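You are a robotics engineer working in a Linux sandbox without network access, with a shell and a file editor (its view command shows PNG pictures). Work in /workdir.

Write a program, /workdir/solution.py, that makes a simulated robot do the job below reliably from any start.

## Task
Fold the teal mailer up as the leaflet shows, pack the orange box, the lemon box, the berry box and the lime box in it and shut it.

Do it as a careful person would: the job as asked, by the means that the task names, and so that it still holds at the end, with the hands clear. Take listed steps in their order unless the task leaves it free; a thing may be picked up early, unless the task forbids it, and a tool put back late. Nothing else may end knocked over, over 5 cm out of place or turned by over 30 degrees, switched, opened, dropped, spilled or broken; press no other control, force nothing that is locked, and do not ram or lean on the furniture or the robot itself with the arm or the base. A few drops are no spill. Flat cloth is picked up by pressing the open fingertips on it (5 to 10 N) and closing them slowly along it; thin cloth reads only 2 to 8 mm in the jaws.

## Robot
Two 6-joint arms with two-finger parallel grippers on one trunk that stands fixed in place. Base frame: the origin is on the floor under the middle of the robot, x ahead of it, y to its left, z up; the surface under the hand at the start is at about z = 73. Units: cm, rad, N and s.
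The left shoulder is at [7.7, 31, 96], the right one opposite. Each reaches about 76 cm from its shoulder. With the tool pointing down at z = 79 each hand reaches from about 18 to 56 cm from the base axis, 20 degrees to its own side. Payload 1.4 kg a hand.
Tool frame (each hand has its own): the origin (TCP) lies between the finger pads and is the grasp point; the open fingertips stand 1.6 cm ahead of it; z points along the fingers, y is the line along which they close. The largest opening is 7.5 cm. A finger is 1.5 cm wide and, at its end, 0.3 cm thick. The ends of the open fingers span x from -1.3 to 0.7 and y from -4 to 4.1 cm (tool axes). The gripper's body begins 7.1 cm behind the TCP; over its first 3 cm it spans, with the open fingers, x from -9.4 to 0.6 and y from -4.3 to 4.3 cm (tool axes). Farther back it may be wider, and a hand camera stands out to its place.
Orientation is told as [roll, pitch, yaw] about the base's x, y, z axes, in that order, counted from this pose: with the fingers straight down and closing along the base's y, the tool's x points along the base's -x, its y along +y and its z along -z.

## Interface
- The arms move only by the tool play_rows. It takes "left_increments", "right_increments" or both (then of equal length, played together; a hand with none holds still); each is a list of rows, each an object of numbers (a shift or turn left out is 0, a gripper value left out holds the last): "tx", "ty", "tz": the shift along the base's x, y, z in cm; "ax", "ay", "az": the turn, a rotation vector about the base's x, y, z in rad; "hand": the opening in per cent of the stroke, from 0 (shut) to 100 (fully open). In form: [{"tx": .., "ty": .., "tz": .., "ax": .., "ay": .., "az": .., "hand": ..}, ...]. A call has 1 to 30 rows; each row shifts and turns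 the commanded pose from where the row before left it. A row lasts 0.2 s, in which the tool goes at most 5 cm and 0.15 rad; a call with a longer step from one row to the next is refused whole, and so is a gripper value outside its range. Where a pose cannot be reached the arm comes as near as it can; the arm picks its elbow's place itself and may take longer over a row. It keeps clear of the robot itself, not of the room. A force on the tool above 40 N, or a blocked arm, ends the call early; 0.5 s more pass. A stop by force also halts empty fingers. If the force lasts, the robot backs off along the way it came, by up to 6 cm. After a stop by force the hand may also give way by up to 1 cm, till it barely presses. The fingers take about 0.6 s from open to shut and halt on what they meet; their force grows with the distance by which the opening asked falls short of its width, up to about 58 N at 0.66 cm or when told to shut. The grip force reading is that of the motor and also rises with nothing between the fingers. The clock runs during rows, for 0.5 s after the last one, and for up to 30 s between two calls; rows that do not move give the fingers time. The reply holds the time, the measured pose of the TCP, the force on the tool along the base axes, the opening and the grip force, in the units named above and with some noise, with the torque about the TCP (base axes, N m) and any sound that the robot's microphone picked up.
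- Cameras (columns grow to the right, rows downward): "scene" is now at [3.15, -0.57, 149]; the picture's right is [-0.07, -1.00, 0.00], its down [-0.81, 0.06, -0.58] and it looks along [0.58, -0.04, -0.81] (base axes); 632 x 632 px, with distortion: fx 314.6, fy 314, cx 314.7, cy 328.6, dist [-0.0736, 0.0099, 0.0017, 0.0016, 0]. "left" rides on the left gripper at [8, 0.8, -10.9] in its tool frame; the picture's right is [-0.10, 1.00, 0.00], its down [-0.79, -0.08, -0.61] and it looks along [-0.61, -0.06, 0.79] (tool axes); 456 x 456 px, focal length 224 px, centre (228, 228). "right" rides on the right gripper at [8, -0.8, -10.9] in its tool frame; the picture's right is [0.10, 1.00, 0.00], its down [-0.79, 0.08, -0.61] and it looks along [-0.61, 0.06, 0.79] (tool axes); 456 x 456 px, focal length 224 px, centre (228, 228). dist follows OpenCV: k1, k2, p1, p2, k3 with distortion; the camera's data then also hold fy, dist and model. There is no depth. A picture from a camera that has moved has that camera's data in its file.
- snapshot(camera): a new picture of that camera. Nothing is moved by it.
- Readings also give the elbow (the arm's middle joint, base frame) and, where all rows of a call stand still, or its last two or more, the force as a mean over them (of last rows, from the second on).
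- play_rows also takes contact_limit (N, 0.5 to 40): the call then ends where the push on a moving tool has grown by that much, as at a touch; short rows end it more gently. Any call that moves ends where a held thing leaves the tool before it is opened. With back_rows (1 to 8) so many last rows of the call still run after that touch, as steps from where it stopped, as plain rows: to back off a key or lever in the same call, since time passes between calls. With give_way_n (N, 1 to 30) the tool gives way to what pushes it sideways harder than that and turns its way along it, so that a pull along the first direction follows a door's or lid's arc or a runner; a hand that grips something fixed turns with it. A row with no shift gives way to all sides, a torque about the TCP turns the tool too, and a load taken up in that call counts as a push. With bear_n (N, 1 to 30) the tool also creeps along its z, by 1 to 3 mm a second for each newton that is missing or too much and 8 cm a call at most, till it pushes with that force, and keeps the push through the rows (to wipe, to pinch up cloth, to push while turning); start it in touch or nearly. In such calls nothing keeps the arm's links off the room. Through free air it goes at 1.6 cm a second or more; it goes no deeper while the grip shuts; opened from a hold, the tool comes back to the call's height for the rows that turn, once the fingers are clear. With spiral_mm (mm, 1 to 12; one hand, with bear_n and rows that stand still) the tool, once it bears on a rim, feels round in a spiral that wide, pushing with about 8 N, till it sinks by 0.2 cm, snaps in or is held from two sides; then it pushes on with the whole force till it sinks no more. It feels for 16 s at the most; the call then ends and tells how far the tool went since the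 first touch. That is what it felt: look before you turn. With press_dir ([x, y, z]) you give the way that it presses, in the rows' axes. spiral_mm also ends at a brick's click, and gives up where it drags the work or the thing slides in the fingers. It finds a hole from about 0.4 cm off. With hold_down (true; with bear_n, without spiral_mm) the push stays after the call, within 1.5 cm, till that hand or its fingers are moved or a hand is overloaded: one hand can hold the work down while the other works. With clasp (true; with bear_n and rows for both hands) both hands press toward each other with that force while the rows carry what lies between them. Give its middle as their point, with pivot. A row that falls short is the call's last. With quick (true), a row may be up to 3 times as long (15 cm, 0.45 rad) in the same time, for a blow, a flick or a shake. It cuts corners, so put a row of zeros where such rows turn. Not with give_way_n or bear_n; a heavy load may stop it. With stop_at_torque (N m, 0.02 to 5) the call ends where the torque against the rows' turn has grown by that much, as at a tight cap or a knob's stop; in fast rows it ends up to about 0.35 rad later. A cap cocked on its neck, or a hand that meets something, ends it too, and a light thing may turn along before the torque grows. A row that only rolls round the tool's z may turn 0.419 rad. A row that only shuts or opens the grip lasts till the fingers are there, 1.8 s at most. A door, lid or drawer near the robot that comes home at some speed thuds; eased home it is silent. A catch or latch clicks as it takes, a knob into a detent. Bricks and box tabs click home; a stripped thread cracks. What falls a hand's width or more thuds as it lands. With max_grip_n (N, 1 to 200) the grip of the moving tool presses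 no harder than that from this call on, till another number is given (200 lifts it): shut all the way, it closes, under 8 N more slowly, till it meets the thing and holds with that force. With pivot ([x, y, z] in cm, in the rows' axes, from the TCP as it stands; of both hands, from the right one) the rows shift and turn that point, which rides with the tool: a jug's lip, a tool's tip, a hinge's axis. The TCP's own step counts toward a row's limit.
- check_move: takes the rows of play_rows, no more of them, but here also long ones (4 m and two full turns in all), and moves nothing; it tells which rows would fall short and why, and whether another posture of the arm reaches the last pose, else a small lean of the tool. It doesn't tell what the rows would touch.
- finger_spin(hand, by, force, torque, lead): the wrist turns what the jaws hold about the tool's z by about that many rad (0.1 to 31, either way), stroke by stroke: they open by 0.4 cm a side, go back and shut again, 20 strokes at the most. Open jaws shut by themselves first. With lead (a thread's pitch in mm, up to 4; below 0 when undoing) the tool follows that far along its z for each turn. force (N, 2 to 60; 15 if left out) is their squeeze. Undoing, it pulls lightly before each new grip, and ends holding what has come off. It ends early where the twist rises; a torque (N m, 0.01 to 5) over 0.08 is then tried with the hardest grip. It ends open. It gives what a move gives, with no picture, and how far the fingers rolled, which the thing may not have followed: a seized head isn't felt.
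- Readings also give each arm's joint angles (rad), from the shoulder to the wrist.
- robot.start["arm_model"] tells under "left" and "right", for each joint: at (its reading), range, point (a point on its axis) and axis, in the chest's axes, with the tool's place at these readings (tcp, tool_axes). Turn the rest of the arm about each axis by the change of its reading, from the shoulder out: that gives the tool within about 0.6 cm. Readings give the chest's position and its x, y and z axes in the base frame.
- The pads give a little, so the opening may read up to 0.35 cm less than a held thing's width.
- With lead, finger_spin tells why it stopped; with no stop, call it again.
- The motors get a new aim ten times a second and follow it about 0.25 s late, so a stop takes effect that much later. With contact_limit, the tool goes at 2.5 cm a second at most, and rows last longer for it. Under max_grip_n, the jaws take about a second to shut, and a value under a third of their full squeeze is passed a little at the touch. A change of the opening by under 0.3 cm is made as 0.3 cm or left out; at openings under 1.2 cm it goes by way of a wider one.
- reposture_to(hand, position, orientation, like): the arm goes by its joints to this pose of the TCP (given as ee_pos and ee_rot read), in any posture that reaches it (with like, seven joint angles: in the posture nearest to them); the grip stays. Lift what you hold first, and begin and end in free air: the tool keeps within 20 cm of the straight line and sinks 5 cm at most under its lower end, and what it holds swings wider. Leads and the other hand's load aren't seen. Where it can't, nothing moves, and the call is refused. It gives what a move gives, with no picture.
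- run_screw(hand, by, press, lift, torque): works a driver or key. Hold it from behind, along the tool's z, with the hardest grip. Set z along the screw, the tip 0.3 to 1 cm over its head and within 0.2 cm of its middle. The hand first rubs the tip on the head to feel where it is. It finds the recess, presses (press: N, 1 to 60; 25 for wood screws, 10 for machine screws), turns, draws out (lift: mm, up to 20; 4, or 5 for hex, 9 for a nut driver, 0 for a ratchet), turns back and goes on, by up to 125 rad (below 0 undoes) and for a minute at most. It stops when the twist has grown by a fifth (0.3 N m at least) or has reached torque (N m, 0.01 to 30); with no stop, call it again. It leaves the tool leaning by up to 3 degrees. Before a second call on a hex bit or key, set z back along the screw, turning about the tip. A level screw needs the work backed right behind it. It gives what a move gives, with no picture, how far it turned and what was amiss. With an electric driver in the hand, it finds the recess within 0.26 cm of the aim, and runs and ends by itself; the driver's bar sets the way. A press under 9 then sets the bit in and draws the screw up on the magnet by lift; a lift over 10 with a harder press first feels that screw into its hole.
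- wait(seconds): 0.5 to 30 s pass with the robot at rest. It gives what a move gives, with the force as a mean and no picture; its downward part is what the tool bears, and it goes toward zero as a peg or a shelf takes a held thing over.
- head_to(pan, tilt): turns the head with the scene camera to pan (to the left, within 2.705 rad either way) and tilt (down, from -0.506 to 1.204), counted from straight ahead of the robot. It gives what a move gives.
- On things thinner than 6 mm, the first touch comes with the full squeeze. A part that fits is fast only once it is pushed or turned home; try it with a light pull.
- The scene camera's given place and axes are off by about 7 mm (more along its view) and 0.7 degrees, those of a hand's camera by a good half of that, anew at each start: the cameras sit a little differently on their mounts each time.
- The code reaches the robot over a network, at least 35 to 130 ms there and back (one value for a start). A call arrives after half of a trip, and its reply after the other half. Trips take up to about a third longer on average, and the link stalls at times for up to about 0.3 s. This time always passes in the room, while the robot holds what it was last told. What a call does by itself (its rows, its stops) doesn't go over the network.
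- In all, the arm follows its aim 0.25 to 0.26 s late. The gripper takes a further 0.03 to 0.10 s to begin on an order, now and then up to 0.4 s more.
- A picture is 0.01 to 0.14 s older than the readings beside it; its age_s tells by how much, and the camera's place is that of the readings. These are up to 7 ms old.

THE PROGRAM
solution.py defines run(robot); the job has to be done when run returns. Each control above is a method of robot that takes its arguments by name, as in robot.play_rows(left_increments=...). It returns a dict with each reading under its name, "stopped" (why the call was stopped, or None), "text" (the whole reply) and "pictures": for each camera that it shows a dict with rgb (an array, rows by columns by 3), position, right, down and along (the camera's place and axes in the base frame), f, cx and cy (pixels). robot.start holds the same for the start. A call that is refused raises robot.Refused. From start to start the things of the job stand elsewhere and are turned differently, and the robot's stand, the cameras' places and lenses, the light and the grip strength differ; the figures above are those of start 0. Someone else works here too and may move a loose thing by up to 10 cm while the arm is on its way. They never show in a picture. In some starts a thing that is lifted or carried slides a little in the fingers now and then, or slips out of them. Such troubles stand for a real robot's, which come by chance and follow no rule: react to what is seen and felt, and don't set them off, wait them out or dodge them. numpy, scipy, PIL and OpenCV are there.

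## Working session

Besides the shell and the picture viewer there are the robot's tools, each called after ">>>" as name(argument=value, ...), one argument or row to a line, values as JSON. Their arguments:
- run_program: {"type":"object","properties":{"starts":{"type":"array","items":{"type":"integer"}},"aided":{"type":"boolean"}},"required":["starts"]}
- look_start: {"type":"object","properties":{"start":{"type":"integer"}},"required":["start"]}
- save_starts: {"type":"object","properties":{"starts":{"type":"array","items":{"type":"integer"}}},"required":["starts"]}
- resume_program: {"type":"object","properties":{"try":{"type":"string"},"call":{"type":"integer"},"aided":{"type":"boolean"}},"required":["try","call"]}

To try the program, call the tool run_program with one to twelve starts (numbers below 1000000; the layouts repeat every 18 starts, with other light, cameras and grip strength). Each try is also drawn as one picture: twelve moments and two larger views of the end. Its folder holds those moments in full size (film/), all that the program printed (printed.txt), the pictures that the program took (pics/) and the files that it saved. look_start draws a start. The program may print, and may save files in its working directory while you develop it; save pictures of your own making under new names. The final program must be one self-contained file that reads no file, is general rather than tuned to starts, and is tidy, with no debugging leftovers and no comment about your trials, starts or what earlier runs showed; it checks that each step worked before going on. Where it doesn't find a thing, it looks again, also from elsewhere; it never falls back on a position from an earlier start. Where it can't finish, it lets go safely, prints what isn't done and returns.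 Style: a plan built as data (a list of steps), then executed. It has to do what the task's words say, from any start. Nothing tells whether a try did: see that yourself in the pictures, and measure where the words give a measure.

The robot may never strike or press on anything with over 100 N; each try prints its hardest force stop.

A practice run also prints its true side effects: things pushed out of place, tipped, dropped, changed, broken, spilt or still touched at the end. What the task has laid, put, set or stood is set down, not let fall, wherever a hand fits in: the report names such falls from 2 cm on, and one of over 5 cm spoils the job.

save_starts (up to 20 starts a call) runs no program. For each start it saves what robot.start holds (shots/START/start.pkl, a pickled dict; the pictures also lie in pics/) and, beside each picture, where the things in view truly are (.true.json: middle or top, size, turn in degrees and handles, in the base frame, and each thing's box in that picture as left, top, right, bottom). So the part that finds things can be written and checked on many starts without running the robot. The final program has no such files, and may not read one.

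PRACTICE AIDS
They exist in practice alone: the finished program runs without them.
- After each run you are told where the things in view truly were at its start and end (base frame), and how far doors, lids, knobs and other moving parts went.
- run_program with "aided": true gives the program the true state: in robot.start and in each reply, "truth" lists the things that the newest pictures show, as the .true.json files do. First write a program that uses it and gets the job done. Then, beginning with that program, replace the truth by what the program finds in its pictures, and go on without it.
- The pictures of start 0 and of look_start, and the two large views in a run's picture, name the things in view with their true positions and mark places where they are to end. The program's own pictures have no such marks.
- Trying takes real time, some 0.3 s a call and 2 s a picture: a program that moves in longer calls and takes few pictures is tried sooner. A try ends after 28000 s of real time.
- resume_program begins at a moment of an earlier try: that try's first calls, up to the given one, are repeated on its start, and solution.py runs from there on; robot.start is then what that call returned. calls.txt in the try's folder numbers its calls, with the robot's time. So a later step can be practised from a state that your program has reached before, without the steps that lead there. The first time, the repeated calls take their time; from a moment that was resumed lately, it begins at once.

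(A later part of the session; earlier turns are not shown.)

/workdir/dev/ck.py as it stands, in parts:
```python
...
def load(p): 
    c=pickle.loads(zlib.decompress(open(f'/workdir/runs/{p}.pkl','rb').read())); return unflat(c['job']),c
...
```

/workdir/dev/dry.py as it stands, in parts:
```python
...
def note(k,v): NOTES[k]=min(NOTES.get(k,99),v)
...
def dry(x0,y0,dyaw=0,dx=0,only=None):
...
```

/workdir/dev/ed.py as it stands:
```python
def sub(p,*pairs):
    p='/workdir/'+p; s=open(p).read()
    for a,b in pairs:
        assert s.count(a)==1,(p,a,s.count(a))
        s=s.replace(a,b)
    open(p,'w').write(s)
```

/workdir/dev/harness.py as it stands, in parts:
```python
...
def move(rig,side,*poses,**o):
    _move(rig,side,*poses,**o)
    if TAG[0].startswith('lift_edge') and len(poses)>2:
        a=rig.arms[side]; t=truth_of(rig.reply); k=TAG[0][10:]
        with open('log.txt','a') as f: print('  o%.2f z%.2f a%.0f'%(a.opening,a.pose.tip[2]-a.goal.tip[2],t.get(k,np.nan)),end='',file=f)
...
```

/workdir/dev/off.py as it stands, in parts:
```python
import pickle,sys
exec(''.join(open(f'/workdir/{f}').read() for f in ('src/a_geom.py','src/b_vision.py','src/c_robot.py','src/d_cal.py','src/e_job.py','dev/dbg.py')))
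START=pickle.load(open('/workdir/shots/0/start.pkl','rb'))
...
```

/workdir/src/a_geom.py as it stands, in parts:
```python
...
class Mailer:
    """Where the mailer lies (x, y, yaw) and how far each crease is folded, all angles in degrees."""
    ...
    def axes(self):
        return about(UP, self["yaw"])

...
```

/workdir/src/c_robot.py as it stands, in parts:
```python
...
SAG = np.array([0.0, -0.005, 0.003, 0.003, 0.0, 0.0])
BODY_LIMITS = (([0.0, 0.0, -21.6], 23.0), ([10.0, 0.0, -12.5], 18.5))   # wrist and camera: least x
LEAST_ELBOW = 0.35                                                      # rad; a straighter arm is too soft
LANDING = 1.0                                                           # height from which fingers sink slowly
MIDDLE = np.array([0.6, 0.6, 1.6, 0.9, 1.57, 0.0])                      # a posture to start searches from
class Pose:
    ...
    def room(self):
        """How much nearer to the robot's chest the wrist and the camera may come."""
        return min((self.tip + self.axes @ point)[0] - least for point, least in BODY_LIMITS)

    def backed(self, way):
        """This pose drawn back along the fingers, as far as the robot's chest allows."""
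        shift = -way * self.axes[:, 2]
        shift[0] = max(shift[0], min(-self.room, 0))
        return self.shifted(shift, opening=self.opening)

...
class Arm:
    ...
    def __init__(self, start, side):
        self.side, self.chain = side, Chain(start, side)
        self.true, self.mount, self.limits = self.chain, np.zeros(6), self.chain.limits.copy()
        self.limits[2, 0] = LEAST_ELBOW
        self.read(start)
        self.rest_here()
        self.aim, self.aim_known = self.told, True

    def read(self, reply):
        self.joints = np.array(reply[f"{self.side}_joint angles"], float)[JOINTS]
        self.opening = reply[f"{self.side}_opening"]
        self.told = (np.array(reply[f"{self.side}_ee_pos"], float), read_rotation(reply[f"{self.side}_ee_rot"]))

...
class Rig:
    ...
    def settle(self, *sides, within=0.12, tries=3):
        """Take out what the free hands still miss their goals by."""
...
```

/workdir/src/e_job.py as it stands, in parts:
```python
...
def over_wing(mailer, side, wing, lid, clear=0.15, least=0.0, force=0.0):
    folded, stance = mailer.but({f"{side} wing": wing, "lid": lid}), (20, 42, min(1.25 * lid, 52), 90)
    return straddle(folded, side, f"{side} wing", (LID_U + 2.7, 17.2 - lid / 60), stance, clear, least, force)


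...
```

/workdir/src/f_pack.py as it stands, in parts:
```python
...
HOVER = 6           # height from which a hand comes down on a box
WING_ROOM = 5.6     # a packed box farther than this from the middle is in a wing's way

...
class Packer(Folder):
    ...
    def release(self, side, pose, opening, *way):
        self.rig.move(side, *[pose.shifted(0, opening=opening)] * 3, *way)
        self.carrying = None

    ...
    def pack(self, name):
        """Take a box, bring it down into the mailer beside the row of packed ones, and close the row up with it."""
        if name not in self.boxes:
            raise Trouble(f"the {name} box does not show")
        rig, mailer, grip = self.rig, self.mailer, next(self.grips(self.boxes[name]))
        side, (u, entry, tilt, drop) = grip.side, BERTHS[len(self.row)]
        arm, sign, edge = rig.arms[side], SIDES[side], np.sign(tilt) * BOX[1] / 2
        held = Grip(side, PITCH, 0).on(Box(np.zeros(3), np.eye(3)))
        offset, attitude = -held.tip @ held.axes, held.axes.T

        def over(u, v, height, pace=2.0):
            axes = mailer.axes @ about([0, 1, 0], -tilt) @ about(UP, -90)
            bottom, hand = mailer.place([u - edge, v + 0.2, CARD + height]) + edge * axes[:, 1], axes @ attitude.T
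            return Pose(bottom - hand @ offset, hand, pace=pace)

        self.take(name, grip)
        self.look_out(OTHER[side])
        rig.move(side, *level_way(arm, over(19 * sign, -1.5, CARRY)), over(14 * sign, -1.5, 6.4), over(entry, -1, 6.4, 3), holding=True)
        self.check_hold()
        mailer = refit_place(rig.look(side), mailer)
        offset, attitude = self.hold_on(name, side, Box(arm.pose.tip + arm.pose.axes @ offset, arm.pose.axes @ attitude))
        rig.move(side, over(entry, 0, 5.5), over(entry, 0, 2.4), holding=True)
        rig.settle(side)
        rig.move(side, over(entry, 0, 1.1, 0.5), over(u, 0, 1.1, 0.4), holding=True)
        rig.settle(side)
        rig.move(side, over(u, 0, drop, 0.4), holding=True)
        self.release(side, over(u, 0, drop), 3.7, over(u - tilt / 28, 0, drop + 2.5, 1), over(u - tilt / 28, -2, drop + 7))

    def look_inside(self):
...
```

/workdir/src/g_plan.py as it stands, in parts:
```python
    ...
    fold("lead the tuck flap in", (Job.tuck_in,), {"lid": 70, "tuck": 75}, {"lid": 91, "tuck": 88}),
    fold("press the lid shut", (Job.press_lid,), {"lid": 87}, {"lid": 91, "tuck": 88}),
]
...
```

```bash
cd /workdir; cat src/b_wstate.py src/b_xboxes.py
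```

```text
# ---------------------------------------------------------------- the mailer's state from pictures

def _borders(spacing=0.7):
    """Points along all cut edges and creases: panel's number, flat place, direction, and whether on the panel's crease."""
    def on_crease(point, name):
        _, hinge, axis, outline = PANELS[name]
        return np.linalg.norm(np.cross(point - hinge, axis)) < 0.01 and cv2.pointPolygonTest(
            np.float32(outline[:, :2]), tuple(point[:2]), True) > -0.02

    rows = []
    for number, (name, (parent, _, _, outline)) in enumerate(PANELS.items()):
        for a, b in zip(outline, np.roll(outline, -1, 0)):
            count = int(np.linalg.norm(b - a) / spacing + 0.3)
            for point in a + np.outer((np.arange(count) + 0.5) / max(count, 1), b - a):
                if not any(on_crease(point, child) for child in PANELS if PANELS[child][0] == name):
                    rows.append((number, point, (b - a) / count, bool(parent) and on_crease(point, name)))
    return map(np.array, zip(*rows))


def _panel_map(cell=0.05):
    """The number of the panel at each place of the flat blank."""
    numbers = np.full((int(50 / cell),) * 2, -1, np.int16)
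    for number, (*_, outline) in enumerate(PANELS.values()):
        cv2.fillPoly(numbers, [np.round((outline[:, 1::-1] + 25) / cell).astype(np.int32)], number)
    return lambda places: numbers[tuple(np.clip((np.moveaxis(places, -1, 0) + 25) / cell + 0.5, 0, len(numbers) - 1).astype(int))]


OWNER, BORDER, ALONG, IS_CREASE = _borders()
PANEL_AT = _panel_map()
CORNERS = np.vstack([outline for *_, outline in PANELS.values()])
CORNER_OWNER = np.repeat(np.arange(len(PANELS)), [len(outline) for *_, outline in PANELS.values()])
CORNER_SPLITS = np.flatnonzero(np.diff(CORNER_OWNER)) + 1


def crowding(pixels, normals, lengths, weights):
    """For each piece of border, how many pieces lie on the same line of the picture there."""
    shown = np.flatnonzero(weights)
    pairs = shown[cKDTree(pixels[shown]).query_pairs(6, output_type="ndarray")]
    own, other = np.vstack([pairs, pairs[:, ::-1]]).T
    (dx, dy), (nx, ny) = (pixels[other] - pixels[own]).T, normals[own].T
    shared = np.clip((lengths[own] + lengths[other]) / 2 - np.abs(dx * ny - dy * nx), 0, np.minimum(lengths[own], lengths[other]))
    close = np.clip(1.3 - np.abs(dx * nx + dy * ny) / 2.2, 0, 1) * (normals[own] * normals[other]).sum(1) ** 2
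    return 1 + np.bincount(own, weights[other] * close * shared, len(pixels)) / lengths


class Evidence:
    """What one picture tells about the mailer: where it is teal, and where the teal ends or changes its shade."""

    def __init__(self, view):
        self.view = view
        core, near = np.uint8(view.cyan > TEAL), np.ones((5, 5))
        low, high = cv2.erode(view.contrast, near), cv2.dilate(view.contrast, near)
        teal = np.where(cv2.erode(core, near), 1, cv2.dilate(core, near) * (view.contrast - low) / (high - low + 1e-3))
        light = view.smooth.max(2)
        hand = (light < 0.5 * np.median(light[view.yellow > WOOD])) & (view.cyan < 0.15)
        known = 1 - cv2.dilate(cv2.morphologyEx(np.float32(hand), cv2.MORPH_OPEN, near), near)
        self.area = np.float32(known * (2 * teal - 1))
        inside = cv2.erode(np.float32(core), np.ones((3, 3)))
        shade = np.log(cv2.GaussianBlur(view.smooth[..., 1:].mean(2), (0, 0), 0.6) + 4)
        slopes = [gain * cv2.Sobel(image, cv2.CV_32F, *axis, ksize=1) / 2
                  for image, gain in ((cv2.GaussianBlur(np.float32(teal), (0, 0), 0.7), 2.5 * known), (shade, 20 * inside)) for axis in ((1, 0), (0, 1))]
        self.slopes, self.known = np.dstack(slopes), known

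    def score(self, corners, points, along, weights, rots, shifts, flat, nudge):
        view, mask = self.view, np.zeros(self.area.shape, np.uint8)
        for outline in np.split(np.round((view.project(corners) + nudge) * 16).astype(np.int32), CORNER_SPLITS):
            cv2.fillPoly(mask, [outline], 1, shift=4)
        eye = np.einsum("kij,ki->kj", rots, view.position - shifts)[:, None]
        crossing = (flat[..., 2] * eye[..., 2] < 0) & (np.abs(flat[..., 2]) > 0.1)
        panel, index = np.nonzero(crossing)
        near, far = flat[crossing], eye[panel, 0]
        hits = near[:, :2] + (near[:, 2] / (near[:, 2] - far[:, 2]))[:, None] * (far - near)[:, :2]
        weights = weights.copy()
        weights[index[PANEL_AT(hits) == panel]] = 0
        pixels = view.project(points)
        across = (view.project(points + along) - pixels)[:, ::-1] * [1, -1]
        length = np.linalg.norm(across, axis=1) + 1e-6
        place = np.float32(pixels + nudge)[None]
        slopes, known = (cv2.remap(image, place, None, cv2.INTER_LINEAR)[0] for image in (self.slopes, self.known))
        steep = np.abs((slopes.reshape(-1, 2, 2) * across[:, None]).sum(2)).max(1) / length
        area = cv2.mean(self.area, mask)[0] * cv2.countNonZero(mask)
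        weights /= crowding(pixels, across / length[:, None], length, weights)
        return 0.3 * area + (weights * length * (steep / (0.6 + steep) * 1.6 - 0.35 * known)).sum()


def likeness(evidence, mailer, nudges):
    """How well the pictures, each shifted by some pixels, show a mailer in this state."""
    rots, shifts = map(np.array, zip(*mailer.frames().values()))
    points = np.einsum("nij,nj->ni", rots[OWNER], BORDER) + shifts[OWNER]
    along = np.einsum("nij,nj->ni", rots[OWNER], ALONG)
    corners = np.einsum("nij,nj->ni", rots[CORNER_OWNER], CORNERS) + shifts[CORNER_OWNER]
    bends = np.abs([mailer.values.get(name, 0) for name in PANELS])
    weights = np.where(IS_CREASE, np.clip(bends[OWNER] / 30 - 0.5, 0, 1), 1.0)
    flat = (points - shifts[:, None]) @ rots
    sunk = np.maximum(TABLE_Z - corners[:, 2], 0).sum()
    return sum(e.score(corners, points, along, weights, rots, shifts, flat, nudge) for e, nudge in zip(evidence, nudges)) - 20 * sunk


def lines(directions, step, count):
    return [np.outer(step * np.r_[-count:0, 1:count + 1], direction) for direction in directions if direction.any()]


def climb(score, x, tries):
    """Move x to the best of each line's offsets in turn; gives x and its score."""
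    best = score(x)
    for offsets in tries:
        scores = [score(x + offset) for offset in offsets]
        if max(scores) > best:
            x, best = x + offsets[np.argmax(scores)], max(scores)
    return x, best


def fit_mailer(views, before, expected, fixed):
    """The mailer's state in the pictures; the values named in `expected` have been worked on and may be anything."""
    evidence, guess, before = [Evidence(view) for view in views], before.but(expected | fixed), before.but(fixed)
    keys = [*PLACE, *list(PANELS)[1:]]
    axis = {key: row * (key not in fixed) for key, row in zip(keys + [0, 1, 2, 3], np.eye(len(keys) + 4))}
    spreads = np.array([10, 10, 30] + [12 if key in expected else 5 for key in keys[3:]] + [1.5] * 4)

    def score(x):
        mailer, nudges = guess.moved(keys, x), [np.zeros(2), *x[-4:].reshape(2, 2)]
        if any(mailer[key] > (112 if key == "tuck" else 94) for key in keys[3:]):
            return -np.inf
        return likeness(evidence, mailer, nudges) - 3 * np.log1p((x / spreads) ** 2).sum() - (x[-4:] ** 2).sum()

    places = [0.15 * axis["x"], 0.15 * axis["y"], 0.6 * axis["yaw"]]
    creases = {key: axis[key] + axis.get(key.replace("inner", "rim"), 0) * key.endswith("inner") for key in keys[3:] if "rim" not in key}
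    creases = {key: direction / (2.5 if key in ("back", "lid") or "inner" in key else 1) for key, direction in creases.items()}
    counter = [axis[a] - axis[b] for a, b in (("back", "lid"), ("lid", "tuck"), ("left outer", "left rim"), ("right outer", "right rim"))]
    worked = [direction for key, direction in creases.items() if key in expected]
    starts = [np.zeros(len(axis)), np.array([before[key] - guess[key] for key in keys] + [0] * 4)][:1 + bool(expected)]
    rough = lines(places, 10, 7) + lines(places, 3, 3) + lines(worked, 6, 20) + lines(places, 1.5, 2) + lines(worked, 2.5, 3)
    x, _ = max((climb(score, x, rough) for x in starts), key=lambda fit: fit[1])
    fine = [*places, *(0.4 * axis[k] for k in range(4))]
    for step, count in ((4, 6), (2, 2), (0.8, 2)):
        x, _ = climb(score, x, lines(fine, step / 3, 2) + lines([*creases.values(), *counter], step, count))
    return guess.moved(keys, climb(score, x, lines(fine, 0.15, 2))[0])


def refit_place(view, mailer):
    """The mailer's place as one camera has it, which a hand can go by with no error of its own calibration."""
    evidence, steps = [Evidence(view)], np.diag([0.1, 0.1, 0.4])[[1, 0, 2]]

    def score(x):
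        return likeness(evidence, mailer.moved(PLACE, x), [np.zeros(2)]) - ((x / [0.4, 0.6, 2]) ** 2).sum()

    return mailer.moved(PLACE, climb(score, np.zeros(3), lines(steps, 2, 4) + lines(steps, 1, 2) + lines(steps, 0.4, 2))[0])


# ---------------------------------------------------------------- the boxes and the table

BOX = np.array([8.2, 3.15, 1.8])
LABEL = np.array([7.3, 2.4])
BOXES = ("orange", "lemon", "berry", "lime")
COLOURS = {"wood": (0, 0), "white": (-0.12, 0.46), "teal": (-0.7, 0.45),       # log of red and blue to green, less the wood's
           "orange": (0.42, -0.5), "lemon": (0.03, -0.7), "berry": (0.42, 0.7), "lime": (-0.42, -0.35)}

Box = namedtuple("Box", "bottom axes")          # middle of the underside; x along its length


def colour_maps(view):
    """For each known colour, how likely each pixel is to show it."""
    logs = np.log(view.smooth + 4)
    chroma = logs[..., ::2] - logs[..., 1:2]
    chroma -= np.median(chroma[(view.yellow > WOOD) & (view.smooth.max(2) < 250)], 0)
    distances = np.array([((chroma - np.float32(colour)) ** 2).sum(2) for colour in COLOURS.values()])
    weights = np.exp((distances.min(0) - distances) / 0.06)
    return dict(zip(COLOURS, weights / weights.sum(0)))


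def rectangle(size, z, count=12):
    """Points along a level rectangle's border."""
    t = np.linspace(-0.5, 0.5, count)
    ends = np.full(count, 0.5)
    points = np.vstack([np.c_[t, ends], np.c_[t, -ends], np.c_[ends, t][1::2], np.c_[-ends, t][1::2]])
    return np.c_[points * size, np.full(len(points), z)]


def box_score(view, maps, name, box, blur):
    """How well a picture shows the box's label and colour at this place: about 1 for a clear view."""
    def share(colour, points):
        return view.sample(maps[colour], view.project(points @ box.axes.T + box.bottom)).mean()

    eye = (view.position - box.bottom) @ box.axes
    label = share("white", rectangle(LABEL - blur, BOX[2])) - share("white", rectangle(LABEL + blur, BOX[2]))
    walls = np.vstack([rectangle(BOX[:2], z) for z in (0.3, 0.9, 1.5)])
    facing = ((np.abs(walls[:, :2]) > BOX[:2] / 2 - 0.01) & (np.sign(walls[:, :2]) * eye[:2] > BOX[:2] / 2)).any(1)
    painted = np.vstack([walls[facing], rectangle((LABEL + BOX[:2]) / 2, BOX[2])])
    return (label + share(name, painted) - share(name, rectangle(BOX[:2] + 3.5, BOX[2] / 2))) / 1.5


def fit_box(view, maps, name, placed, spans):
    """The best of the boxes placed(x) for parameters x within their spans, and its score."""
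    x, pixel = np.zeros(len(spans)), np.linalg.norm(placed(np.zeros(len(spans))).bottom - view.position) / view.focal[0]
    for zoom in (1, 0.5, 0.2, 0.08):
        for k, span in enumerate(spans):
            tries = x + np.outer(np.linspace(-zoom, zoom, 9), span * np.eye(len(spans))[k])
            scores = [box_score(view, maps, name, placed(t), max(0.8 * zoom, 2 * pixel, 0.25)) for t in tries]
            x = tries[np.argmax(scores)]
    return placed(x), max(scores)


def fit_lying(view, maps, name, box, reach):
    return fit_box(view, maps, name, lambda x: Box(box.bottom + box.axes @ [x[1], x[0], 0], about(UP, x[2]) @ box.axes),
                   [reach, reach, 10])


def find_boxes(view):
    """The boxes that a picture shows lying on the table."""
    maps, cell = colour_maps(view), 0.35
    xs, ys = np.arange(15, 85, cell), np.arange(-62, 62, cell)
    flat = {colour: view.from_above(maps[colour], xs, ys, TABLE_Z + BOX[2]) for colour in ("white", *BOXES)}
    grid = np.stack(np.meshgrid(*[np.arange(-20, 21) * cell] * 2, indexing="ij"), -1)
    best = {name: (0.0, None) for name in BOXES}
    for yaw in range(0, 180, 10):
        beyond = (np.abs(grid @ about(UP, yaw)[:2, :2]) - LABEL / 2).max(2)
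        inside, rim, around = (np.float32(zone / zone.sum()) for zone in (
            beyond < -0.1, (beyond > 0) & (beyond < 0.9), (beyond > 1.8) & (beyond < 2.8)))
        label = np.maximum(cv2.filter2D(flat["white"], -1, inside - rim), 0.05)
        for name in BOXES:
            score = label * cv2.filter2D(flat[name], -1, rim - around)
            i, j = np.unravel_index(score.argmax(), score.shape)
            if score[i, j] > best[name][0]:
                best[name] = (score[i, j], Box(np.array([xs[i], ys[j], TABLE_Z]), about(UP, yaw)))
    fits = {name: fit_lying(view, maps, name, box, 0.6) for name, (_, box) in best.items() if box}
    return {name: box for name, (box, score) in fits.items() if score > BOX_SHOWS and not any(
        better > score and np.linalg.norm(other.bottom - box.bottom) < 2.5 for other, better in fits.values())}


def boxes_in(view, mailer):
    """The places along the open mailer of the boxes that lie across its floor, told by their labels."""
    us, vs = np.arange(-8, 8.01, 0.05), np.linspace(-2.3, 2.9, 14)
    pixels = view.project(mailer.place(np.stack(np.broadcast_arrays(us[:, None], vs, CARD + BOX[2]), -1)))
    white, teal = (np.convolve(profile, np.ones(47) / 47, "same") for profile in (
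        np.percentile(view.sample(view.smooth.min(2), pixels), 70, axis=1), view.sample(view.cyan, pixels).mean(1)))
    peaks = find_peaks(white, distance=52)[0]
    return [us[k] for k in peaks if teal[k] < 0.27 and abs(us[k]) < 6.5]


BOX_SHOWS = 0.3
HULL = np.array([(x, side * y, -z) for x, y, z in ((9.8, 2, 12.5), (0.5, 6, 8), (-9.4, 4.5, 8), (-4.4, 4, 17), (-4.4, 4, 23))
                 for side in (-1, 1)])          # outer points of a hand, from its fingertip


class Table:
    """A map of the free table top round the blank, and the places chosen on it to work at."""

    CELL = 0.5
    XS, YS = np.arange(10, 90, CELL), np.arange(-60, 60, CELL)

    def __init__(self, view, mailer, boxes):
        wood = view.from_above(np.float32(view.yellow > WOOD), self.XS, self.YS, TABLE_Z) > 0.5
        light = view.from_above(view.smooth[..., 1], self.XS, self.YS, TABLE_Z)
        things = self.cover([*mailer.outlines().values(), *map(footprint, boxes.values())], 1.5)
        seam = np.uint8((cv2.morphologyEx(light, cv2.MORPH_CLOSE, np.ones((1, 7))) > 1.3 * light) & ~things)
        seam = cv2.dilate(cv2.morphologyEx(seam, cv2.MORPH_OPEN, np.ones((9, 1))), np.ones((15, 1)))
        top = cv2.morphologyEx(np.uint8((wood | things) & (seam == 0)), cv2.MORPH_OPEN, np.ones((3, 3)))
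        _, parts = cv2.connectedComponents(top, connectivity=4)
        self.top = parts == np.bincount(parts[things]).argmax()
        bare = self.top & ~things
        front = np.percentile(self.XS[bare[:, np.abs(self.YS) < 25].argmax(0)], 25)
        band = (self.XS > front + 3) & (self.XS < front + 30)
        left = np.median(self.YS[::-1][self.top[band, ::-1].argmax(1)])
        self.top &= (self.XS[:, None] >= front) & (self.YS <= left)
        y = np.clip(left - 37, -5, 2)
        ahead = self.top[self.XS > front + 15][:, np.abs(self.YS - y) < 9]
        back = front + 15 + self.CELL * np.percentile(ahead.argmin(0), 20)
        first = np.clip(min(back - 25.5, max(35.5, front + 12.5)), 31, 43)
        self.edges = (front, back, left)
        self.places = {name: Mailer({"x": x, "y": y, "yaw": -90.0})
                       for name, x in (("first", first), ("flat", min(first, 35.5)), ("upright", 41.5))}

    def has_room(self, pose):
        """Whether a hand in this pose keeps away from what stands behind and beside the free top."""
        points, (_, back, left) = pose.tip + HULL @ pose.axes.T, self.edges
        x, y, _ = points[points[:, 2] < TABLE_Z + 19].T
        free = self.top[tuple(np.minimum(np.searchsorted(cells, at), len(cells) - 1) for cells, at in ((self.XS, x), (self.YS, y)))]
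        return bool(((left - 82 < y) & (y < left + 10) & (free | (x < back - 1) | (y > left - 3))).all())

    def cover(self, polygons, margin):
        """The cells within a margin of these polygons."""
        mask = np.zeros((len(self.XS), len(self.YS)), np.uint8)
        for polygon in polygons:
            cells = (np.asarray(polygon)[:, :2] - [self.XS[0], self.YS[0]]) / self.CELL
            cv2.fillPoly(mask, [np.round(cells[:, ::-1]).astype(np.int32)], 1)
        return cv2.distanceTransform(1 - mask, cv2.DIST_L2, 3) * self.CELL <= margin


def footprint(box, margin=(0, 0)):
    corners = np.array([[1, 1, 0], [1, -1, 0], [-1, -1, 0], [-1, 1, 0]]) * np.r_[BOX[:2] / 2 + margin, 0]
    return corners @ box.axes.T + box.bottom
```

```bash
cd /workdir; cat dev/dry.py; cat dev/harness.py; cat dev/rec.py; cat dev/sum.py; python3 -c "
import pickle;s=pickle.load(open('shots/0/start.pkl','rb'));print(s['arm_model']['left']['range'])"
```

```text
exec(open('/workdir/dev/lab.py').read())
src=open('/workdir/dev/off.py').read(); exec(src[src.index("START="):src.index("import json,glob")])
class FakeRobot:
    class Refused(Exception): pass
    start=START
    def wait(s,**k): return None
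import os; FLIP=int(os.environ.get('FLIP',1)); NOTES={}
def note(k,v): NOTES[k]=min(NOTES.get(k,99),v)
def play(self,tracks,holding=False,**o):
    count=max(len(r) for r in tracks.values()); job=JOB[0]
    for k in range(count):
        for side,rows in tracks.items():
            q,f,op=row_at(rows,(k+1)/count); a=self.arms[side]; a.wanted=a.joints=q; a.force=f
            if op is not None: a.opening=max(op,3.05 if job.carrying==side or o.get('max_grip_n')==15 and job.mode=='box' else 0) if job.mode!='lift' or op>=STROKE else op+2.8
            p=a.pose; lo,hi=a.chain.limits.T; lo=lo.copy(); lo[2]=.35; mg=np.degrees(np.minimum(q-lo,hi-q))
            if mg.min()<6: note(f'{side[0]}.j{mg.argmin()}',mg.min())
            b=min((p.tip+p.axes@pt)[0]-least for pt,least in BODY_LIMITS)
            w=p.tip+p.axes@[0,0,-21.6]
            if b<0 and abs(w[1])<30 and w[2]<99: note(f'{side[0]}.body',b)
        if k%2==0 and (SW[0] or k%6==0):
            Cs={h:cloud(h,a.pose,a.opening,a.joints)[0] for h,a in self.arms.items()}
            d=cKDTree(np.vstack(list(Cs['left'].values()))[::3]).query(np.vstack(list(Cs['right'].values()))[::3],distance_upper_bound=6)[0].min()
            if d<3.4: note('hands'+'~'*SW[0],d)
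            if SW[0]:
                for h in tracks:
                    P=np.vstack([c[::4] for c in Cs[h].values()]); P=P[(np.abs(job.mailer.local(P))<[22,27,22]).all(1)]
                    for m in job.states if len(P) else ():
                        fr=m.frames()
                        for n in PANELS:
                            d=pdist(P,n,fr).min()
                            if d<1.5: note(f'{h[0]}~{n}',d)
Rig.play=play; Rig.wait=lambda s,t:None; Rig.settle=lambda s,*a,**k:None; Rig.look=lambda s,c:None
_mb=Rig.move_both; SW=[0]; JOB=[None]
def mb(self,paths,**o):
    SW[0]=int(any(p[0].pace is None for p in paths.values())); _mb(self,paths,**o)
Rig.move_both=mb
Watcher.confirm=lambda s:None; Rig.aim_anew=lambda s,h:None
def dry(x0,y0,dyaw=0,dx=0,only=None):
    job=JOB[0]=Job(FakeRobot()); job.table=T=object.__new__(Table); T.edges=(20,70,y0+37); T.top=np.ones((len(T.XS),len(T.YS)),bool)
    T.places={n:Mailer(dict(x=x,y=y0,yaw=-90.)) for n,x in (('first',x0),('flat',min(x0,35.5)),('upright',41.5))}
    job.mailer=T.places['first']; job.states=[job.mailer]; job.mode=''; job.rest(*SIDES); job.look_out(*SIDES)
    def do(step,force=False):
        if step.action[0] in (Job.survey,Job.park) or step.done(job,0) and not force: return
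        for n in step.needs: do(n)
        act,*args=step.action; ex=step.expected if isinstance(step.expected,dict) else {}
        job.mode={Job.lift_edge:'lift',Job.pack:'box'}.get(act,'')
        if act==Job.pack:
            job.boxes[args[0]]=Box(np.array([38+10*(args[0] in('berry','lime')),y0+FLIP*(28 if args[0] in('orange','berry') else -28),73.]),np.eye(3)); job.rest(*SIDES)
        NOTES.clear(); job.states=[job.mailer,job.mailer.but(ex)]
        if not only or act.__name__ in only:
            try: ex=ex|(act(job,*args) or {}); job.look_out(*SIDES)
            except (Trouble,StopIteration) as e: NOTES[str(e)]=0; job.touching.clear(); n=dict(NOTES); job.look_out(*SIDES); NOTES.clear(); NOTES.update(n)
        elif act==Job.slide: job.mailer=job.mailer.but({k:T.places[args[0]][k] for k in PLACE})
        if act==Job.slide: ex=ex|{k:T.places[args[0]][k]+d for k,d in zip(PLACE,(dx,0,dyaw))}
        if NOTES: print('  ',act.__name__,*args[:2],{k:round(float(v),1) for k,v in NOTES.items()})
        if act==Job.pack: job.row=job.row+[BERTHS[len(job.row)][0]]; job.packed=BOXES[:len(job.row)]
        job.mailer=job.mailer.but(ex); job.latched={h for h in SIDES if job.mailer[h+' outer']>76}
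    print('x0,y0',x0,y0,dyaw,dx)
    for step in PLAN:
        do(step)
        if step.action[0]==Job.latch_side:
            h=step.action[1]; keep=job.mailer; job.mailer=keep.but({h+' outer':50,h+' rim':50,h+' inner':50}); job.latched.discard(h); do(step._replace(needs=()),True); job.mailer=keep
        if step is ROW:
            for row in ([-6],[-5,0],[-5,-2,3],[-5,-2,1,6]): job.row=row; job.mode=''; do(ROW)
        if step.action[0]==Job.lower_lid: do(slide('upright'),True)
refit_place=lambda v,m:m; fit_box=lambda v,m,n,p,s:(p(np.zeros(3)),1)
fit_lying=lambda v,m,n,b,r:(b,1); colour_maps=lambda v:None
if __name__=='__main__':
    for a in sys.argv[1].split():
        dry(*map(float,a.split(',')),only=sys.argv[2:])


import sys
GAUGE=[0,np.zeros(3),np.zeros(3)]
def gauged(t):
    t={k:v for k,v in t.items() if k!='tilt'}; p=about(UP,GAUGE[0])@(np.array([t['x'],t['y'],0])-GAUGE[1])+GAUGE[2]
    return Mailer(t|dict(x=p[0],y=p[1],yaw=t['yaw']+GAUGE[0]))
_calibrate=calibrate
def calibrate(rig,sightings):
    m,mi=_calibrate(rig,sightings)
    if TRUTH:
        GAUGE[:]=wrap(m['yaw']-TRUTH['yaw']),np.array([TRUTH['x'],TRUTH['y'],0]),np.array([m['x'],m['y'],0])
    say('cal',[(len(k),round(float(np.median(abs(k))),2)) if len(k) else 0 for k in mi],np.round(GAUGE[0],1),(GAUGE[2]-GAUGE[1]).round(1))
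    return m,mi
def say(*a):
    with open('log.txt','a') as f: print(*a,file=f)
_fit=globals().get('fit_mailer'); LAST={}
def fit_mailer(views,mailer,expected,fixed):
    with open('see.pkl','ab') as f: pickle.dump(dict(n=ROBOT[0].n,tag=TAG[0],before=mailer.values,expected=expected,fixed=fixed,truth=gauged(TRUTH).values if TRUTH else None),f)
    m=gauged(TRUTH) if CHEAT else _fit(views,mailer,expected,fixed)
    ch={k:v for k,v in m.values.items() if abs(v-LAST.get(k,0))>(0.3 if k in 'xy' else 1.5) or k in expected}; LAST.update(m.values)
    s=' '.join(f'{ab(k)}={x:.{1 if k in "xy" else 0}f}' for k,x in ch.items())
    if TRUTH and not CHEAT:
        FRESH={k for f in SEEN[-3:] for k in f}
        t=gauged(TRUTH); s+=' ERR '+' '.join(f'{ab(k)}{wrap(m[k]-x):+.{1 if k in ("x","y","yaw") else 0}f}' for k,x in t.values.items() if k in FRESH and k not in fixed and abs(wrap(m[k]-x))>(0.25 if k in 'xy' else 1 if k=='yaw' else 4))
    say('     ->',s); return m
def flat(o):
    if type(o).__name__ in('Job','Rig','Arm','Chain','Mailer','Pose','Table'): return ('@',type(o).__name__,{k:flat(v) if k!='sightings' else [0]*len(v) for k,v in o.__dict__.items() if k not in('robot','reply','scene')})
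    if type(o).__name__=='Box': return ('#',*o)
    if isinstance(o,dict): return {k:flat(v) for k,v in o.items()}
    if isinstance(o,list): return [flat(v) for v in o]
    return o
def unflat(o):
    if isinstance(o,tuple) and o and isinstance(o[0],str) and o[0]=='#': return Box(*o[1:])
    if isinstance(o,tuple) and len(o)==3 and isinstance(o[0],str) and o[0]=='@':
        x=object.__new__(globals()[o[1]]); x.__dict__.update({k:unflat(v) for k,v in o[2].items()})
        if o[1]=='Arm': x.limits=x.chain.limits.copy(); x.limits[2,0]=LEAST_ELBOW
        return x
    if isinstance(o,dict): return {k:unflat(v) for k,v in o.items()}
    if isinstance(o,list): return [unflat(v) for v in o]
    return o
ROBOT=[None]; SUM=[]; K=[0]; ONLY=None
def save(job,name):
    import zlib
    open(f'ck{name}.pkl','wb').write(zlib.compress(pickle.dumps(dict(n=ROBOT[0].n,k=K[0],job=flat(job),gauge=GAUGE,truth=TRUTH,boxt=BOXT))))
def _wrap(name):
    f=getattr(Job,name)
    def g(job,*a):
        TAG[0]=' '.join([name,*[x for x in a if isinstance(x,str)]]); SUM.append(TAG[0])
        say(f"[c{ROBOT[0].n} t{job.rig.reply['time_s']:.0f}]",TAG[0]); save(job,f'c{ROBOT[0].n}')
        try: return f(job,*a)
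        except Exception as e:
            t=ROBOT[0].last['text'] if hasattr(ROBOT[0],'last') else ''; i=t.find('out of reach')
            say('     !!',f'c{ROBOT[0].n}',str(e)[:60],t[i:i+200].split('\n')[0] if i>=0 else ''); raise
    g.__name__=name; return g
_li=Job.look_inside
def li(job):
    _li(job); m=Mailer({k:TRUTH[k] for k in PLACE}) if TRUTH else None
    say('     row',np.round(job.row,1),'true',*[np.r_[m.local(b[:3]),wrap(b[3]-m['yaw']-90,180),b[4]].round(1) for b in BOXT.values() if abs(m.local(b[:3])[0])<9] if m else '')
_move=Rig.move
def move(rig,side,*poses,**o):
    _move(rig,side,*poses,**o)
    if TAG[0].startswith('lift_edge') and len(poses)>2:
        a=rig.arms[side]; t=truth_of(rig.reply); k=TAG[0][10:]
        with open('log.txt','a') as f: print('  o%.2f z%.2f a%.0f'%(a.opening,a.pose.tip[2]-a.goal.tip[2],t.get(k,np.nan)),end='',file=f)
Rig.move=move
_done={}
def _patch(step):
    act,*a=step.action
    return step._replace(action=(_done.setdefault(act.__name__,_wrap(act.__name__)),*a),needs=tuple(map(_patch,step.needs)),then=tuple(li if f is _li else f for f in step.then))
def run(robot):
    import zlib,collections
    global STOP
    cks=[pickle.loads(zlib.decompress(base64.b64decode(c))) for c in CK]
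    ck=min(cks,key=lambda c:sum(abs(a.joints-np.array(robot.start[h+'_joint angles'])[JOINTS]).sum() for h,a in unflat(c['job']).rig.arms.items())) if CK else None
    if ck and STOP and STOP<0: STOP=ck['k']-STOP
    robot=ROBOT[0]=Counting(robot,ck['n'] if ck else 0); first=0
    if ck:
        job=unflat(ck['job']); job.rig.robot=robot; job.__dict__.setdefault('clicked',set(job.latched)); job.holder=None; job.__dict__.setdefault('row',[]); job.packed=tuple(job.packed); job.__dict__.setdefault('rubbed',set()); [a.__dict__.setdefault('aim_known',True) for a in job.rig.arms.values()]; job.rig.reply=robot.start; first=ck['k']; GAUGE[:]=ck['gauge']; TRUTH.update(ck['truth']); BOXT.update(ck['boxt']); job.scene=job.rig.look('scene')
    else: job=Job(robot)
    t0=time.process_time()
    for k,step in list(enumerate(PLAN))[first:STOP]:
        K[0]=k; save(job,k)
        if ONLY is not None and k==first: step=step._replace(needs=(),tries=ONLY) if ONLY>0 else step._replace(tries=-ONLY)
        say(f'== {k} c{robot.n}')
        try: carry_out(job,_patch(step))
        except (Trouble,robot.Refused) as e:
            print('FAILED',k,e); say('FAILED',k,e); break
    else:
        k=len(PLAN[:STOP]); open(f'ck{k}.pkl','wb').write(zlib.compress(pickle.dumps(dict(n=robot.n,k=k,job=flat(job),gauge=GAUGE,truth=TRUTH,boxt=BOXT)))); print('DONE',k)
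    try: job.rest(*SIDES)
    except Trouble: t=robot.last['text']; print('REST',t[t.find('out of reach'):][:300])
    print('c',robot.n,'cpu %.0f'%(time.process_time()-t0),{k:n for k,n in collections.Counter(SUM).items() if n>1})


import pickle, time, base64
TRUTH={}; BOXT={}; REC=[]
SHORT={'front wall':'front','back wall':'back','lid':'lid','tuck flap':'tuck'}
for _s in SIDES:
    SHORT.update({f'{_s} front ear':f'{_s} front ear',f'{_s} back ear':f'{_s} back ear',f'{_s} outer wall':f'{_s} outer',f'{_s} wall top':f'{_s} rim',f'{_s} inner wall':f'{_s} inner',f'{_s} lid wing':f'{_s} wing'})
def truth_of(reply):
    v={}
    for t in reply.get('truth') or []:
        if t['name']=='teal mailer': v.update(x=t['centre'][0],y=t['centre'][1],yaw=t['yaw'],tilt=t['tilt'])
        elif t['name'][12:] in SHORT: v[SHORT[t['name'][12:]]]=t['now']
        elif t['name'].endswith(' box'): BOXT[t['name'][:-4]]=(*t['centre'],t['yaw'],t['tilt'])
    return v
def ab(k): return ''.join(w[0] for w in k.split()) if ' ' in k else k
def brief(v): return ' '.join(f'{ab(k)}={x:.{1 if k in "xy" else 0}f}' for k,x in v.items() if abs(x)>=2 or k=='y')
class Counting:
    def __init__(s,robot,n): s.robot,s.n,s.start,s.Refused=robot,n,robot.start,robot.Refused
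    def __getattr__(s,k):
        f=getattr(s.robot,k)
        def g(**kw):
            s.n+=1; r=f(**kw); TRUTH.update(truth_of(r)); s.last=r
            if r.get('stopped') and 'left the tool' not in r['stopped']: say('     STOP',s.n,r['text'][r['text'].find('out of reach'):][:170] if 'reach' in r['stopped'] else r['stopped'][:60],*[(r[h+'_ee_pos'],r[h+'_contact_force'],r[h+'_opening']) for h in SIDES if h+'_increments' in kw])
            elif r.get('stopped'): say('     left-tool',s.n,r['stopped'][:30]) if not VERB else say(r['text'])
            if r.get('heard'): say('     heard',s.n,r['heard'])
            return r
        return g
TAG=['']; SEEN=[]; VERB=0
_look=Rig.look
def look(self,camera):
    v=_look(self,camera); p=self.robot.last['pictures'][camera]
    SEEN.append(list(truth_of(self.robot.last)))
    with open('rec.pkl','ab') as f:
        pickle.dump(dict(tag=TAG[0],n=self.robot.n,camera=camera,pic={k:x for k,x in p.items() if k!='rgb'},png=cv2.imencode('.png',p['rgb'])[1],joints=v.joints,told=v.told,
            position=v.position,axes=v.axes,truth=dict(TRUTH),seen=list(truth_of(self.robot.last)),boxes=dict(BOXT),errors=self.errors,
            tool={h:(a.pose.tip,a.pose.axes,a.opening) for h,a in self.arms.items()}),f)
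    return v
Rig.look=look
import sys,glob,re
# sum.py run : one line per start
for d in sorted(glob.glob(f'/workdir/runs/{sys.argv[1]}*'),key=lambda d:int(d.split('start')[1])):
    try: L=open(d+'/log.txt').read()
    except OSError: print(d,'no log'); continue
    out=[]
    for blk in re.split(r'^== ',L,flags=re.M)[1:]:
        k=blk.split()[0]; acts=re.findall(r'^\[c\d+ t\d+\] (\S+)',blk,flags=re.M)
        s=''.join({'slide':'s','park':'p','lift_edge':'L','right_walls':'W','survey':'v'}.get(a,'x') for a in acts)
        if s not in('x','v',''): out.append(f"{k}:{s}{'!'*blk.count('!!')}")
    P=open(d+'/printed.txt').read().strip().split('\n')
    print(d.split('_start')[1],' '.join(out),'|',' '.join(p for p in P if p.startswith(('FAILED','DONE','Stopped')) or 'Error' in p)[:110],re.findall(r't(\d+)\]',L)[-1:])
[[-2.58309, 3.01942], [-1.53589, 2.05949], [0.0, 0.0], [0.03491, 3.05433], [-1.53589, 1.53589], [0.03491, 3.10669], [-2.05949, 2.05949]]
```

```bash
cd /workdir; cp -r src bak/src_146; cat > /tmp/e.py <<'E'
exec(open('/workdir/dev/ed.py').read())
sub('src/c_robot.py',
('''BODY_LIMITS = (([0.0, 0.0, -21.6], 23.0), ([10.0, 0.0, -12.5], 18.5))   # wrist and camera: least x
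LEAST_ELBOW = 0.35                                                      # rad; a straighter arm is too soft
''','''BODY = np.array([14.8, 85.0])                                           # the robot's body ends at this x and z
BALLS = np.array([(x, side * y, z, radius) for side in (-1, 1) for x, y, z, radius in (
    (9.1, 1, -13.8, 2.8), (-8.5, 5.2, -7.5, 3), (-1.7, 2.7, -6, 5.6), (-4.4, 0, -16, 6))])       # a hand, from its fingertip
ELBOW = (0.35, 2.5)                                                     # rad; straighter, an arm is too soft
'''),
('''        """How much nearer to the robot's chest the wrist and the camera may come."""
        return min((self.tip + self.axes @ point)[0] - least for point, least in BODY_LIMITS)
''','''        """How much nearer to the robot's body the hand may come."""
        beyond = np.maximum((self.tip + BALLS[:, :3] @ self.axes.T)[:, ::2] - BODY, 0)
        return (np.linalg.norm(beyond, axis=1) - BALLS[:, 3]).min() - 1.8
'''),
("as far as the robot's chest allows","as far as the robot's body allows"),
("        self.limits[2, 0] = LEAST_ELBOW\n","        self.limits[2] = ELBOW\n"))
sub('dev/harness.py',("x.limits[2,0]=LEAST_ELBOW","x.limits[2]=ELBOW"))
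sub('dev/dry.py',
('''            b=min((p.tip+p.axes@pt)[0]-least for pt,least in BODY_LIMITS)
            w=p.tip+p.axes@[0,0,-21.6]
            if b<0 and abs(w[1])<30 and w[2]<99: note(f'{side[0]}.body',b)
''','''            if p.room<0: note(f'{side[0]}.body',p.room)
            if q[2]>2.3: note(f'{side[0]}.-elbow',-q[2])
            if abs(q[3])>1.33: note(f'{side[0]}.-j3',-abs(q[3])*10)
'''),
("T.places={n:Mailer(dict(x=x,y=y0,yaw=-90.)) for n,x in (('first',x0),('flat',min(x0,35.5)),('upright',41.5))}",
 "T.places={n:Mailer(dict(x=x,y=y0,yaw=-90.+(n=='first')*float(os.environ.get('ROT',0)))) for n,x in (('first',x0),('flat',min(x0,35.5)),('upright',41.5))}"))
sub('src/f_pack.py',
('''        rig.move(side, over(entry, 0, 1.1, 0.5), over(u, 0, 1.1, 0.4), holding=True)
        rig.settle(side)
        rig.move(side, over(u, 0, drop, 0.4), holding=True)
        self.release(side, over(u, 0, drop), 3.7, over(u - tilt / 28, 0, drop + 2.5, 1), over(u - tilt / 28, -2, drop + 7))
''','''        rig.move(side, over(entry, 0, 1.1, 0.5), over(u, BACK, 1.1, 0.4), holding=True)
        rig.settle(side)
        rig.move(side, over(u, BACK, drop, 0.4), holding=True)
        self.release(side, over(u, BACK, drop), 3.7, over(u - tilt / 28, BACK, drop + 2.5, 1), over(u - tilt / 28, -2, drop + 7))
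'''),
("WING_ROOM = 5.6 ","BACK = 0.5          # a box is set this much toward the back wall, to leave room for the tuck flap\nWING_ROOM = 5.6 "))
sub('src/g_plan.py',('{"lid": 87}, {"lid": 91, "tuck": 88}),','{"lid": 87}, {"lid": 91, "tuck": 88}, ease=0),'))
sub('src/e_job.py',("(20, 42, min(1.25 * lid, 52), 90)","(20, 42, np.clip(1.25 * lid + 5, 4, 52), 90)"))
E
python3 /tmp/e.py; time python3 dev/dry.py "31,0 35.5,0"; ROT=30 python3 dev/dry.py "31,0" lift_edge slide
```

```text
x0,y0 31.0 0.0 0 0
   lift_edge ['right'] front {'l.-j3': -14.2, 'r.-elbow': -2.5, 'r.body': -0.8}
   lift_edge ['right', 'left'] right wing {'l.-j3': -14.2}
   raise_back {'l.-elbow': -2.5, 'l~left wing': 1.5, 'r.-elbow': -2.4}
   slide upright {'l.-elbow': -2.5, 'r.-elbow': -2.5}
   crease_front {'r.-elbow': -2.5, 'the right hand cannot reach [32.4 -4.6 75. ]': 0.0}
   crease_ears right {'r.-elbow': -2.5}
   crease_ears left {'l.-elbow': -2.5}
   lift_edge ['right'] right inner {'l.-j3': -14.2, 'r.-elbow': -2.3}
   right_walls {'r~right wing': 1.5, 'r.-elbow': -2.5}
   latch_side right {'r.-elbow': -2.4}
   latch_side right {'r.-elbow': -2.4}
   lift_edge ['left'] left inner {'r.-j3': -14.2, 'l.-elbow': -2.3}
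   latch_side left {'l.-elbow': -2.4}
   latch_side left {'l.-elbow': -2.4}
   pack orange {'': 0.0}
   pack lemon {'': 0.0}
   pack berry {'l.-j3': -13.4, 'r.-j3': -13.4, 'l.-elbow': -2.5}
   pack lime {'r.-j3': -13.4, 'l.-j3': -13.4, 'r.-elbow': -2.4}
   close_row {'r.-elbow': -2.4}
   close_row {'r.-elbow': -2.4, 'l.-elbow': -2.5}
   close_row {'l.-elbow': -2.4, 'r.-elbow': -2.4}
   close_row {'l.-elbow': -2.4}
   crease_wing left {'r.-elbow': -2.4}
   crease_wing right {'l.-elbow': -2.4}
   crease_tuck {'l.-elbow': -2.4, 'r.-elbow': -2.5}
   lower_lid {'l.-elbow': -2.5, 'r.-elbow': -2.5}
   tuck_in {'r.-elbow': -2.5}
x0,y0 35.5 0.0 0 0
   lift_edge ['right'] front {'l.-j3': -14.2}
   lift_edge ['right', 'left'] right wing {'l.-j3': -14.2}
   raise_back {'l.-elbow': -2.4}
   crease_front {'r.-elbow': -2.5, 'the right hand cannot reach [32.4 -4.6 75. ]': 0.0}
   crease_ears right {'r.-elbow': -2.5}
   crease_ears left {'l.-elbow': -2.5}
   lift_edge ['right'] right inner {'l.-j3': -14.2, 'r.-elbow': -2.3}
   right_walls {'r~right wing': 1.5, 'r.-elbow': -2.5}
   latch_side right {'r.-elbow': -2.4}
   latch_side right {'r.-elbow': -2.4}
   lift_edge ['left'] left inner {'r.-j3': -14.2, 'l.-elbow': -2.3}
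   latch_side left {'l.-elbow': -2.4}
   latch_side left {'l.-elbow': -2.4}
   pack orange {'': 0.0}
   pack lemon {'': 0.0}
   pack berry {'l.-j3': -13.4, 'r.-j3': -13.4, 'l.-elbow': -2.5}
   pack lime {'r.-j3': -13.4, 'l.-j3': -13.4, 'r.-elbow': -2.4}
   close_row {'r.-elbow': -2.4}
   close_row {'r.-elbow': -2.4, 'l.-elbow': -2.5}
   close_row {'l.-elbow': -2.4, 'r.-elbow': -2.4}
   close_row {'l.-elbow': -2.4}
   crease_wing left {'r.-elbow': -2.4}
   crease_wing right {'l.-elbow': -2.4}
   crease_tuck {'l.-elbow': -2.4, 'r.-elbow': -2.5}
   lower_lid {'l.-elbow': -2.5, 'r.-elbow': -2.5}
   tuck_in {'r.-elbow': -2.5}
x0,y0 31.0 0.0 0 0
   lift_edge ['right'] front {'l.-j3': -14.2}
   lift_edge ['right', 'left'] right wing {'l.-j3': -14.2}
   slide upright {'l.-elbow': -2.5, 'r.-elbow': -2.5}
   lift_edge ['right'] right inner {'l.-j3': -14.2, 'r.-elbow': -2.3}
   lift_edge ['left'] left inner {'r.-j3': -14.2, 'l.-elbow': -2.3}
   slide upright {'r.-j3': -13.4}
real	0m51.216s
user	0m51.190s
sys	0m0.160s
```

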